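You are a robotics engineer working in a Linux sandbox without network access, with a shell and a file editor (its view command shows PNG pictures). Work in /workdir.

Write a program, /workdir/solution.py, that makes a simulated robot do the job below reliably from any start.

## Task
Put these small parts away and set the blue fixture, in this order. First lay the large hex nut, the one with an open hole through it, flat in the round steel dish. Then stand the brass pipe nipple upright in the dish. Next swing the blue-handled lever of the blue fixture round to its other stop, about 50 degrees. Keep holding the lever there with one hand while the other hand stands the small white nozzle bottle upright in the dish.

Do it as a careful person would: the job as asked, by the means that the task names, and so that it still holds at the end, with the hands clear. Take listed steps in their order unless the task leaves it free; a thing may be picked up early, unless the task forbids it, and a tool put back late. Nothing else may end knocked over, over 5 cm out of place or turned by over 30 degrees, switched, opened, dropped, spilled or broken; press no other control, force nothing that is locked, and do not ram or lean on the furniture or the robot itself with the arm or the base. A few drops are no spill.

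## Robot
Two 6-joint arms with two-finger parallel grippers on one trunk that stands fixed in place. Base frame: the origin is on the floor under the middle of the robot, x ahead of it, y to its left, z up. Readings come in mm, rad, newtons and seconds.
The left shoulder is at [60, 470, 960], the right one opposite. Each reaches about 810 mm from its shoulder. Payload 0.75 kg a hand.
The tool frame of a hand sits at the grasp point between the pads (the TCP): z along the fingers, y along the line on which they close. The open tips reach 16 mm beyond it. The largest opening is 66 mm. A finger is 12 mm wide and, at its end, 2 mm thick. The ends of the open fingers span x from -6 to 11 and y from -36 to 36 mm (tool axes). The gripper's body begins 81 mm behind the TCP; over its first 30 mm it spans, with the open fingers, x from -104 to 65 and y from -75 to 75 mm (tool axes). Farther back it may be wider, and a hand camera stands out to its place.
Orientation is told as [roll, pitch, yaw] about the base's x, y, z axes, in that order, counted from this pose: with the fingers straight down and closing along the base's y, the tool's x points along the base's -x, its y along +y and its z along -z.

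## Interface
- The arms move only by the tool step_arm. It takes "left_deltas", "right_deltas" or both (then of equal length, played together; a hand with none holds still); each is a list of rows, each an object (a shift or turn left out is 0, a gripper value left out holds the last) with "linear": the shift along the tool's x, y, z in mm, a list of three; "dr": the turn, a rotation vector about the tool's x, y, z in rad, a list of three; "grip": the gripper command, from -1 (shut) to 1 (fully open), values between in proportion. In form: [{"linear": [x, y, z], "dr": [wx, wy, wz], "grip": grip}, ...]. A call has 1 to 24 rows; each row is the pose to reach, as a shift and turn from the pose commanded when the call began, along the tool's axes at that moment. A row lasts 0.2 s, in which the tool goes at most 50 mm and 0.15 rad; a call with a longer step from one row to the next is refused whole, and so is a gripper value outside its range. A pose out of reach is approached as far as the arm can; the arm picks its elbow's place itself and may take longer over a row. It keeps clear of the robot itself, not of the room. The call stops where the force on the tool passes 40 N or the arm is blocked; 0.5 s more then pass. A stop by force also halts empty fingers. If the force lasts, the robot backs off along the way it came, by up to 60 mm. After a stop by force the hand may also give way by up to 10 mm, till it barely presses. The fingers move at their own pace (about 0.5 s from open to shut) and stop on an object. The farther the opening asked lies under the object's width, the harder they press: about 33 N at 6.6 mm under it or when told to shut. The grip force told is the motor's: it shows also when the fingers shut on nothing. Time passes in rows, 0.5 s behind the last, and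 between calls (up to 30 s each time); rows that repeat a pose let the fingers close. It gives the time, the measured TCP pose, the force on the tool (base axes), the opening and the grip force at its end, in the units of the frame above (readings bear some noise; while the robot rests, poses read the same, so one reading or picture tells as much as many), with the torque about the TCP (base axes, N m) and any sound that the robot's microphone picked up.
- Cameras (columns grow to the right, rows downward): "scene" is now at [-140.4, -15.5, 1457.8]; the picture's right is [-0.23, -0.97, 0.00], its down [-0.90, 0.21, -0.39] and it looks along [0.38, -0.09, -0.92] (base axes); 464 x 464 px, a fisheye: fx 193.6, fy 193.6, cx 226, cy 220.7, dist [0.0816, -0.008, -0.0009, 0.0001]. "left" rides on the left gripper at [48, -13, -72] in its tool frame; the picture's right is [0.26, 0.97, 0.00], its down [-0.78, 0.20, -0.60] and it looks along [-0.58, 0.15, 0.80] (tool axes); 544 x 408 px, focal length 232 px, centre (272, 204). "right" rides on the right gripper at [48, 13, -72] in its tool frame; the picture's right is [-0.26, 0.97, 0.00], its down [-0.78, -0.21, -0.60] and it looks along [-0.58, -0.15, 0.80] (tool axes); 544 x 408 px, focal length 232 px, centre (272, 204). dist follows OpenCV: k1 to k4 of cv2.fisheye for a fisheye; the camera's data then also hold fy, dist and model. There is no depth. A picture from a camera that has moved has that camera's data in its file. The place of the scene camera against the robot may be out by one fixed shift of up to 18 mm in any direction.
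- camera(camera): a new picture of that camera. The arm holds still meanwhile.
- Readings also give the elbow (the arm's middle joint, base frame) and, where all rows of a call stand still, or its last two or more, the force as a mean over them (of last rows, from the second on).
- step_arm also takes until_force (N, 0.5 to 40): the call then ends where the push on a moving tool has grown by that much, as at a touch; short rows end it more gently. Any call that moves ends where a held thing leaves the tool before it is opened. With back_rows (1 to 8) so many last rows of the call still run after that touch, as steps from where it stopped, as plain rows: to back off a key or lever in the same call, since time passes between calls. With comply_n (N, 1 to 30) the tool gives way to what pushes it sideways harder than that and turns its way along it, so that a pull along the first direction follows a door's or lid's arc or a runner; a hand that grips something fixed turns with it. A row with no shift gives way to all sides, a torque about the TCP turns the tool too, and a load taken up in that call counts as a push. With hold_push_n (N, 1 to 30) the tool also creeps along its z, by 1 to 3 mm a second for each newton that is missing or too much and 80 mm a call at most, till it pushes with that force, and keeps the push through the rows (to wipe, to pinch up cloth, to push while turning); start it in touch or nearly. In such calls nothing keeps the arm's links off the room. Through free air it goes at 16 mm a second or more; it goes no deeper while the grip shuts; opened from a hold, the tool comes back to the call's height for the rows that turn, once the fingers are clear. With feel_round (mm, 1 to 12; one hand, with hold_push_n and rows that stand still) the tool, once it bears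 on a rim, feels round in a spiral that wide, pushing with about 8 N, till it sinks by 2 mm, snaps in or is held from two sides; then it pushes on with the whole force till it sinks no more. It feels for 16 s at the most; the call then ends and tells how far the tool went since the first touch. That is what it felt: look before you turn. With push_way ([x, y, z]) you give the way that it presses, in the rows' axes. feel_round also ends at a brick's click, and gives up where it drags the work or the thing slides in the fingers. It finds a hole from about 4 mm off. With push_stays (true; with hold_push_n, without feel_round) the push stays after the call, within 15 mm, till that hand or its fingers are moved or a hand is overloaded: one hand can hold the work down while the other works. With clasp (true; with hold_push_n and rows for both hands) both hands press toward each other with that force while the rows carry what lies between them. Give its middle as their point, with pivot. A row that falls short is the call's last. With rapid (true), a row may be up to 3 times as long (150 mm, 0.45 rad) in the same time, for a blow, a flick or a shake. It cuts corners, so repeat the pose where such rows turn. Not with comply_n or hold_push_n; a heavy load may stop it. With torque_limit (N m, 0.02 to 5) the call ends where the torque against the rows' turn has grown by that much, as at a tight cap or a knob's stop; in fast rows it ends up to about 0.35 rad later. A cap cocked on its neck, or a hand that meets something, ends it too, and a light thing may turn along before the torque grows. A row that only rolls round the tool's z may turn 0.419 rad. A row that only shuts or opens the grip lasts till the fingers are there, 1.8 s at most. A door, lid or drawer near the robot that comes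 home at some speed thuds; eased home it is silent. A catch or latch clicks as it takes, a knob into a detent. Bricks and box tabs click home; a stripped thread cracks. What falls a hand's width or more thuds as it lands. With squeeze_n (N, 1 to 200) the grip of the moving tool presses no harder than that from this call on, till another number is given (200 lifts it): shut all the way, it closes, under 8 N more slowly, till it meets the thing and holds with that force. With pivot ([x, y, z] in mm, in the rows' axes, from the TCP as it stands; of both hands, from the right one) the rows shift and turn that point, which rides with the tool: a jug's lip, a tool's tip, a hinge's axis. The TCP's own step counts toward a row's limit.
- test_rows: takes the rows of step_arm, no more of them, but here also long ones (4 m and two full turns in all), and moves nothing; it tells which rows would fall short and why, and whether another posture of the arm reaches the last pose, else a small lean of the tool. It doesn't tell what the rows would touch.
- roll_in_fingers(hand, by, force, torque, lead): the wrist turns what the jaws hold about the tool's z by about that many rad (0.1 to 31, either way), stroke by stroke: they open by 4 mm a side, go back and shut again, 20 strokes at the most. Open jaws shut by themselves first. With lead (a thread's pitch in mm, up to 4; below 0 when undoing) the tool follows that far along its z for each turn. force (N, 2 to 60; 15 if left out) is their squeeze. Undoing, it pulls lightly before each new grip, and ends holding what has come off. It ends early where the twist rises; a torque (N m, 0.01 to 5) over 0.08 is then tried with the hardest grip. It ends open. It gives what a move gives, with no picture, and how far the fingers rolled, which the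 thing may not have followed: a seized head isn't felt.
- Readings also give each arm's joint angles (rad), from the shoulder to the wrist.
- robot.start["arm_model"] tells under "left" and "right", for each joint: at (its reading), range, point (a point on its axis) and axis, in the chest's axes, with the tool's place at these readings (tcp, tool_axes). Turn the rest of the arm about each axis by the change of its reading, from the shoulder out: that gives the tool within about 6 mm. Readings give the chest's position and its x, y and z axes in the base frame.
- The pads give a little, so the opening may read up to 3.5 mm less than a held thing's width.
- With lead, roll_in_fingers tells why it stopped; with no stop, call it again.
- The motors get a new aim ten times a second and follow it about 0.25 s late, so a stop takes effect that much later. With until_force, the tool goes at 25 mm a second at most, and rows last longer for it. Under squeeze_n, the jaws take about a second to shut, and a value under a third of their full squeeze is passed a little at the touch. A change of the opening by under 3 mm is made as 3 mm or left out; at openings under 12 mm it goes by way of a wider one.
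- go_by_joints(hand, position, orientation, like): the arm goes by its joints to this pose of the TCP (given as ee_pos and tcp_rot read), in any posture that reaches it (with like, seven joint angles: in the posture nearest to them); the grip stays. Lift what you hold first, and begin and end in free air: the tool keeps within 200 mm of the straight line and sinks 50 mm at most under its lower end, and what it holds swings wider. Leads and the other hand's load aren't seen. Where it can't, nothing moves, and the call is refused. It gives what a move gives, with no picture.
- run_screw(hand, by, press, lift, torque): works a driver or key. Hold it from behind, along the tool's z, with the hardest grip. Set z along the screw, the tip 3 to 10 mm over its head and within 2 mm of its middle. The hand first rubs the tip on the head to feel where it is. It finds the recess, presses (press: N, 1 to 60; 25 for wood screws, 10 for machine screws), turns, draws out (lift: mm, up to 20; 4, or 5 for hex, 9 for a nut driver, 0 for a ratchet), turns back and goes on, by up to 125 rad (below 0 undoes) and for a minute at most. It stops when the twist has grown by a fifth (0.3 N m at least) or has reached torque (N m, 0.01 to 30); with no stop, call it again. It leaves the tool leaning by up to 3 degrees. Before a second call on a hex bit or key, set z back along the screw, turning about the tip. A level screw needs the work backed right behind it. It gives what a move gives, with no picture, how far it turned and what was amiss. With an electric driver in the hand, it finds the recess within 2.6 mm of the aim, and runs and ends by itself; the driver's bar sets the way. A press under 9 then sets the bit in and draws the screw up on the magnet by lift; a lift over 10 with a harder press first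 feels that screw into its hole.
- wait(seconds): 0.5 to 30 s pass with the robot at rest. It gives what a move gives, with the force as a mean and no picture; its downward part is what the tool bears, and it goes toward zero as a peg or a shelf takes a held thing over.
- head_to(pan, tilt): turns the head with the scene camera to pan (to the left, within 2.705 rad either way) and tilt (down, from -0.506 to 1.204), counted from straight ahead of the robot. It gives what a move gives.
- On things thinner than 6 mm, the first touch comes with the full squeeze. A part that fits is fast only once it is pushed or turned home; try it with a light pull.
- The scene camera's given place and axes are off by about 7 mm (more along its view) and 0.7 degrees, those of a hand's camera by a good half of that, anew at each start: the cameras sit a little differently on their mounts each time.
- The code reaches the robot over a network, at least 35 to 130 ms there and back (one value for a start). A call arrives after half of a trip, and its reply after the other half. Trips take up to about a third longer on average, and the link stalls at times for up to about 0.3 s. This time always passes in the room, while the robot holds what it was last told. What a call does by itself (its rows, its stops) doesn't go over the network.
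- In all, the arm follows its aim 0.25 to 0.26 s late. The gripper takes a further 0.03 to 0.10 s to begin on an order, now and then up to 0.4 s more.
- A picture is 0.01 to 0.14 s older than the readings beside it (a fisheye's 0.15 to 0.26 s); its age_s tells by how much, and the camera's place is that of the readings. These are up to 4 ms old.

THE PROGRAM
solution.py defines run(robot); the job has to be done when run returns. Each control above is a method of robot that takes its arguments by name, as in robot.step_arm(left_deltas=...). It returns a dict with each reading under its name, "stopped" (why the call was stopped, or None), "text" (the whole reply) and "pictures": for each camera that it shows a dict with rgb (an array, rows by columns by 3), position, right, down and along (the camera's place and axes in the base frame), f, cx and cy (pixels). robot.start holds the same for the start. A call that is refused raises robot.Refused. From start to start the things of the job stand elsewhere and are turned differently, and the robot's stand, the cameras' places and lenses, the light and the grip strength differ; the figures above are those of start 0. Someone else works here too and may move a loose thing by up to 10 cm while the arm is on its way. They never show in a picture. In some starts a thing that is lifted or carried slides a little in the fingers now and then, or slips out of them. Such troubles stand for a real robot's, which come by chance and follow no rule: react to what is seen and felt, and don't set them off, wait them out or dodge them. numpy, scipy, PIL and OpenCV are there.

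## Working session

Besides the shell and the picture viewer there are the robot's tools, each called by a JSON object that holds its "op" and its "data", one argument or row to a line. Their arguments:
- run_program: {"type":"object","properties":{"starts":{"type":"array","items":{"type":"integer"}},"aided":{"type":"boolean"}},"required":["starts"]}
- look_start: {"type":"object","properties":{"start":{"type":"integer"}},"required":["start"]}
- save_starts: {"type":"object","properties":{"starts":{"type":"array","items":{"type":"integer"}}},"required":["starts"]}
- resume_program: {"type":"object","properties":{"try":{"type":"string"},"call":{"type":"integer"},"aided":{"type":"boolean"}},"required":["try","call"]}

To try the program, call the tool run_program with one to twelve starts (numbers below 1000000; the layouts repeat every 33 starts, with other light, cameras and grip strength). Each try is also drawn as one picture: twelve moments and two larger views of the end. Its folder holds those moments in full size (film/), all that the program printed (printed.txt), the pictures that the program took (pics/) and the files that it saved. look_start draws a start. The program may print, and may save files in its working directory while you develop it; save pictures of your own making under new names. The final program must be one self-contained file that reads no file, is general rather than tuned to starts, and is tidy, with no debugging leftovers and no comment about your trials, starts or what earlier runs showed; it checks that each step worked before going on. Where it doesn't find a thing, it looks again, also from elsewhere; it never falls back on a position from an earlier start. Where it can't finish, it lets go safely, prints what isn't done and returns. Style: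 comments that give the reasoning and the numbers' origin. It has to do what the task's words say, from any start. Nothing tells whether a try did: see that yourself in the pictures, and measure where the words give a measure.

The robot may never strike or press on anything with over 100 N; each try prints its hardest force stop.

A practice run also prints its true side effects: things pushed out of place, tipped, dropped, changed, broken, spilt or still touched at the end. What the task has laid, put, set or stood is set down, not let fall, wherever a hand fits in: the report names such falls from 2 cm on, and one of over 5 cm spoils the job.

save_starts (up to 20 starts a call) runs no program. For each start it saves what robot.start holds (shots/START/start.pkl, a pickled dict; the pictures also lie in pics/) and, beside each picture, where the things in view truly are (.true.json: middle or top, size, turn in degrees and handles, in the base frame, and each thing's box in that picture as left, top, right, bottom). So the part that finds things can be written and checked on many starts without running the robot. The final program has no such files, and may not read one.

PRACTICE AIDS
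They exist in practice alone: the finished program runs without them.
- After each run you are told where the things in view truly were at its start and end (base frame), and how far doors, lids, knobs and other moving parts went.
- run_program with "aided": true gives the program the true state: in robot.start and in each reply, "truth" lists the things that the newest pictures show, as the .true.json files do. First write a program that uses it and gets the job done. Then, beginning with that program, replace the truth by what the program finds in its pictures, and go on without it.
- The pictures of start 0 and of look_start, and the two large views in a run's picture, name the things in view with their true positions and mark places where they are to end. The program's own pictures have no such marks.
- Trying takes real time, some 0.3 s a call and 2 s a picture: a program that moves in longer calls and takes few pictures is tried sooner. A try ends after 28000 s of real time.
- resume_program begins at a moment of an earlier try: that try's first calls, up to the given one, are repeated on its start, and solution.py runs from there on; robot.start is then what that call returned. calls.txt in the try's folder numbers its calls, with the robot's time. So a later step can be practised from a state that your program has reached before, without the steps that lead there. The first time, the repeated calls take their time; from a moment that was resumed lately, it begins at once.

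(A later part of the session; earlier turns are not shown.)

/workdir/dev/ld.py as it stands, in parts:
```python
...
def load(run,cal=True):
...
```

View /workdir/v/b.png

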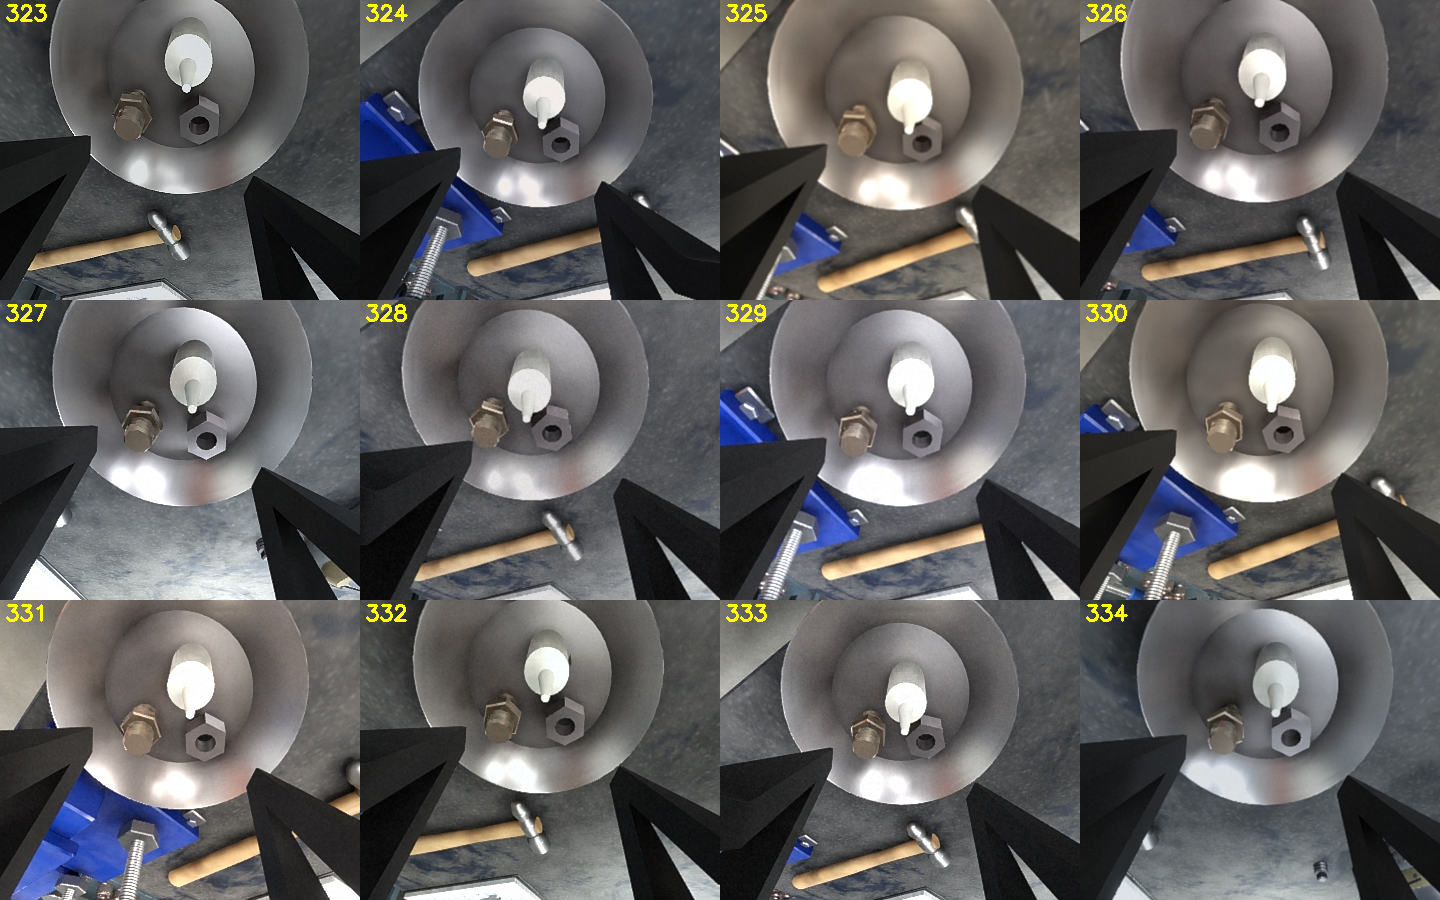

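View /workdir/v/a.png

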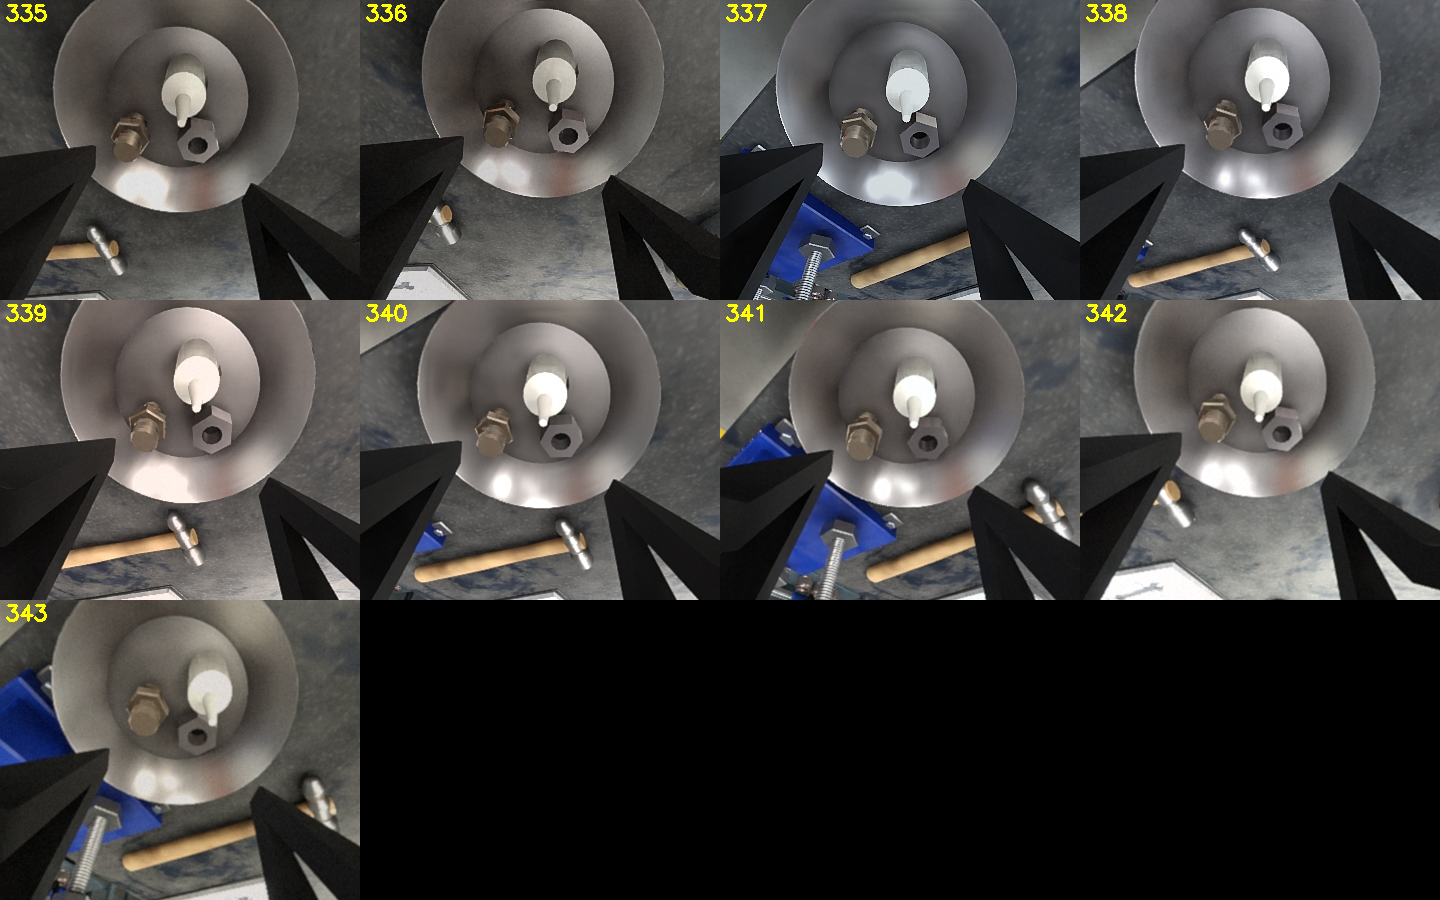

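```bash
cd /workdir && cat runs/022_start312/pics/046_left.json | head -c 600; echo; python3 - <<'E'
import glob,json,numpy as np
for d in sorted(glob.glob('/workdir/runs/02[234]_*')):
    fs=sorted(glob.glob(d+'/pics/*left.json'))
    if len(fs)==34 and not d.endswith('313'): continue
    out=[]
    for f in fs[10:]:
        j=json.load(open(f)); p=np.array(j['position']); 
        out.append('%s:%d,%d,%d'%(f.split('/')[-1][:3],p[0]/10,p[1]/10,(p[2]-880)/10))
    print(d[-3:],' '.join(out[:len(fs)-34+16]))
E
```

```text
{"position": [535.0, 361.1, 1007.1], "right": [-0.3894, 0.9197, -0.0517], "down": [0.5835, 0.2897, 0.7587], "along": [0.7127, 0.2652, -0.6494], "f": 231.6, "cx": 272.0, "cy": 204.0, "age_s": 0.02}
311 040:45,45,18 044:50,43,20 046:50,43,14 052:45,44,19 056:52,45,20 058:53,45,13 061:53,45,9 064:53,45,11 067:33,31,15 069:33,30,10 080:27,34,20 083:58,43,16 086:58,41,16 089:61,42,10 091:63,43,7 094:63,43,8 098:27,27,13 100:27,27,9 111:28,34,20
312 040:52,35,18 043:52,35,19 046:53,36,12 052:52,35,19 055:42,51,13 058:52,39,11 061:55,33,13 064:42,39,19 067:50,35,20 070:49,35,13 072:49,35,10 077:49,35,11 080:42,25,15 082:42,26,11 093:35,28,20 096:58,34,12 099:62,30,10 101:65,34,7 104:67,37,4 107:67,36,6 110:35,19,10 112:35,19,6 123:35,28,20
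313 040:52,25,15 044:51,18,14 046:54,19,9 048:57,19,5 052:56,19,7 055:40,25,12 057:40,25,7 069:37,29,20 072:57,35,14 076:58,33,14 078:63,34,9 080:65,35,5 084:64,35,7 087:38,19,11 089:38,19,6 100:37,29,20
319 040:46,35,19 044:50,36,20 046:50,35,13 048:50,35,9 052:50,35,11 061:46,35,20 065:49,35,20 067:50,35,13 069:50,35,9 073:50,35,11 076:36,30,15 078:36,30,11 089:29,33,20 092:58,37,17 095:58,42,14 098:61,40,10 100:64,39,6 103:63,39,7 107:37,36,12 109:37,36,7 121:30,33,19
320 040:52,41,17 043:53,41,18 046:54,41,12 052:51,41,18 054:54,29,9 058:56,40,15 060:59,39,10 063:62,39,6 066:61,39,7 069:40,21,12 071:41,21,8 082:38,24,20 085:56,36,16 088:55,31,16 091:59,31,10 093:61,32,6 096:61,32,8 099:38,21,13 101:38,21,9 111:38,24,20
321 040:53,33,18 043:53,32,18 046:55,32,11 048:56,31,8 058:52,33,19 062:53,32,18 064:55,32,12 067:56,32,7 070:56,32,9 078:51,33,20 082:52,35,18 084:54,35,12 086:55,35,8 090:55,34,10 093:33,16,14 095:33,16,10 106:29,19,20 109:45,40,20 112:45,39,20 114:46,39,13 117:47,39,9 120:47,39,11 123:29,13,14 125:29,14,10 135:29,19,19
324 040:52,45,18 044:54,43,19 046:55,43,12 052:52,46,19 056:50,47,17 058:53,48,11 061:54,49,6 066:54,49,9 070:32,23,13 072:32,23,9 083:30,25,19 086:57,48,16 089:57,50,16 092:60,50,10 094:62,50,6 097:62,50,8 101:27,18,13 103:27,18,8 114:29,25,19
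325 040:54,35,18 044:54,27,16 046:57,28,10 053:54,35,18 057:51,33,19 059:53,34,12 061:54,34,8 065:53,34,10 068:35,14,14 070:34,14,10 081:31,17,20 084:58,36,12 086:58,36,12 090:58,36,12 092:63,37,8 094:66,38,5 098:66,38,7 102:27,9,11 104:27,9,6 115:31,17,20
329 040:54,46,18 043:55,45,18 046:56,45,12 048:57,45,8 052:56,45,10 059:49,42,20 062:52,51,19 065:53,49,19 068:54,49,12 070:55,49,8 074:55,49,10 077:33,23,14 079:33,23,10 090:29,26,20 093:46,42,20 096:47,44,20 099:48,44,13 101:49,43,9 104:49,44,11 107:30,21,15 109:30,22,11 119:29,25,20
331 040:47,39,19 043:44,39,17 046:46,38,11 048:48,38,7 052:47,38,9 056:32,6,12 058:32,6,8 069:30,8,19 072:53,29,17 076:53,25,17 078:56,25,11 084:53,29,17 087:47,22,15 090:50,20,17 092:53,21,11 095:55,20,7 098:54,20,9 102:33,7,12 104:33,7,8 115:30,9,19
332 040:56,42,17 044:57,36,16 046:59,37,10 048:61,38,6 052:61,37,8 055:33,30,12 057:33,29,8 068:30,31,20 071:46,39,20 075:47,42,20 077:48,42,13 083:46,39,20 086:42,44,20 089:43,48,19 092:44,47,13 094:45,47,9 097:45,47,11 100:32,27,14 102:32,27,10 112:30,31,19
333 040:55,34,17 043:55,36,17 046:58,35,11 048:60,34,6 053:59,34,8 061:52,35,20 064:53,31,19 067:55,30,11 069:57,30,7 073:56,30,9 076:32,19,14 078:32,18,9 089:29,23,19 092:53,29,17 095:53,28,17 098:56,27,11 100:58,26,7 105:58,27,9 107:27,18,13 109:27,18,9 120:29,23,19
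337 040:43,35,19 044:48,35,20 046:48,35,14 052:43,35,19 055:37,37,19 059:42,37,20 061:42,37,14 063:41,37,10 067:41,37,12 070:34,9,15 072:34,9,12 083:29,15,20 086:57,31,16 090:57,36,15 092:61,35,9 094:63,35,6 098:63,36,7 102:37,14,11 104:37,14,7 115:29,15,20
338 040:42,29,18 044:47,28,20 046:46,28,14 052:42,29,19 055:33,33,19 059:41,30,20 061:40,30,14 064:40,30,10 067:40,30,12 070:33,22,16 072:33,22,11 083:27,26,20 086:58,35,13 089:59,37,14 092:63,38,9 094:66,37,5 097:65,37,6 101:25,20,12 103:24,20,7 114:27,26,20
341 040:47,38,18 044:50,37,20 046:51,37,13 048:51,37,9 052:51,37,11 059:46,38,20 063:53,46,20 065:53,46,13 068:52,46,9 071:52,46,11 074:34,11,15 076:34,10,11 087:29,15,20 090:59,33,16 093:58,32,13 096:62,32,9 098:65,32,5 101:64,32,7 105:37,15,11 107:37,15,7 118:29,15,20
342 040:55,25,14 044:56,28,13 046:60,25,8 048:62,23,4 052:62,24,5 055:41,22,11 057:42,22,7 069:38,28,20 072:62,33,12 076:62,32,10 078:67,36,7 080:70,38,4 084:70,37,6 091:54,34,17 094:58,31,17 097:58,28,15 099:61,31,9 102:64,33,6 106:63,32,7 109:37,20,13 111:38,20,8 121:39,28,19
343 040:45,35,19 044:47,30,19 046:48,30,12 052:45,35,19 055:54,38,18 058:54,37,18 061:56,36,12 063:57,35,7 070:57,36,9 072:33,20,14 075:34,20,9 086:30,22,19 089:63,43,13 092:62,42,11 095:67,42,8 097:70,42,5 100:70,42,6 104:26,17,11 106:26,17,6 118:30,23,19
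```

```bash
cd /workdir && python3 - <<'E'
import cv2,numpy as np,glob
rows={'319':[48,52,61,69],'321':[48,58,67,70,78,86],'329':[48,52,59,62,70],'333':[48,53,61,69],'341':[48,52,59,68],'342':[80,84,91,94,102],'312':[46,52,55,58,61,64]}
R=[]
for s,ks in rows.items():
    d=glob.glob(f'/workdir/runs/02[234]_start{s}')[0]
    t=[]
    for k in ks:
        im=cv2.resize(cv2.imread(f'{d}/pics/{k:03d}_left.png'),(250,188),interpolation=cv2.INTER_AREA)
        cv2.putText(im,f'{s}:{k}',(3,15),0,0.5,(0,255,255),1); t.append(im)
    while len(t)<6: t.append(t[0]*0)
    R.append(np.hstack(t))
cv2.imwrite('v/a.png',np.vstack(R))
E
```

```text
(no output)
```

View /workdir/v/a.png

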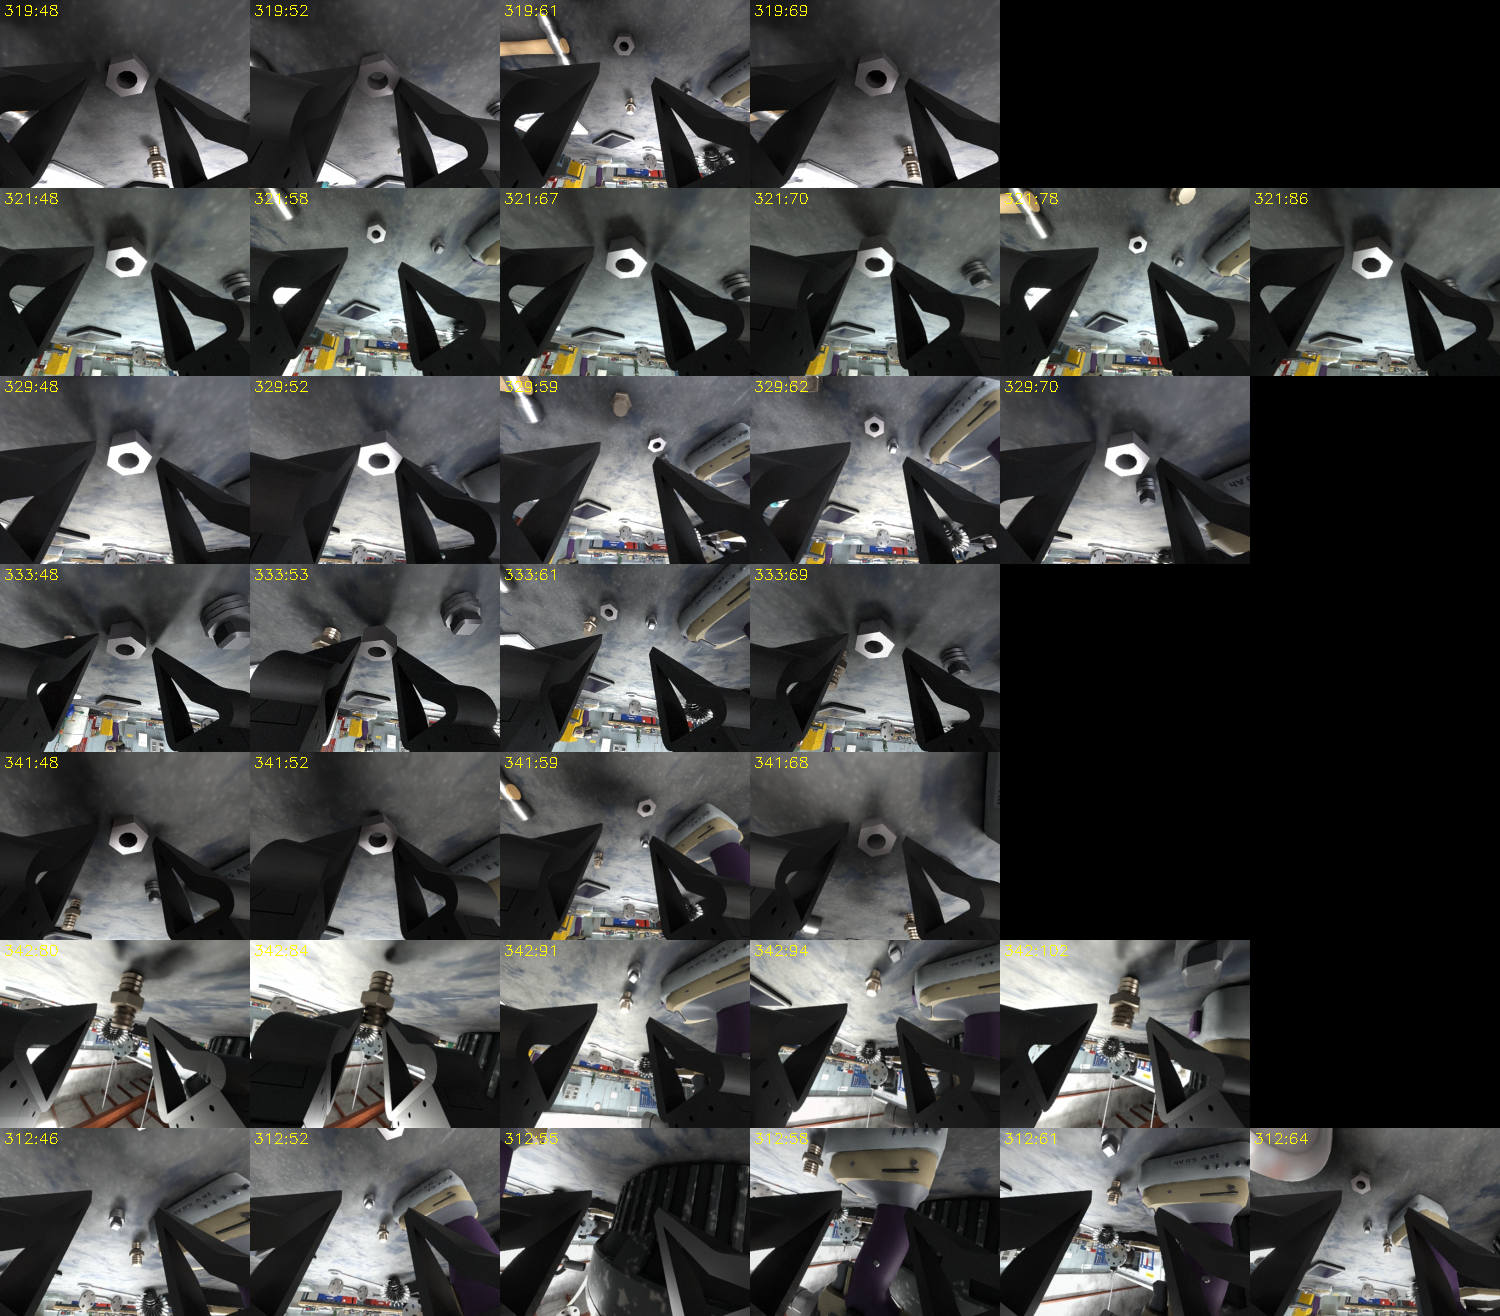

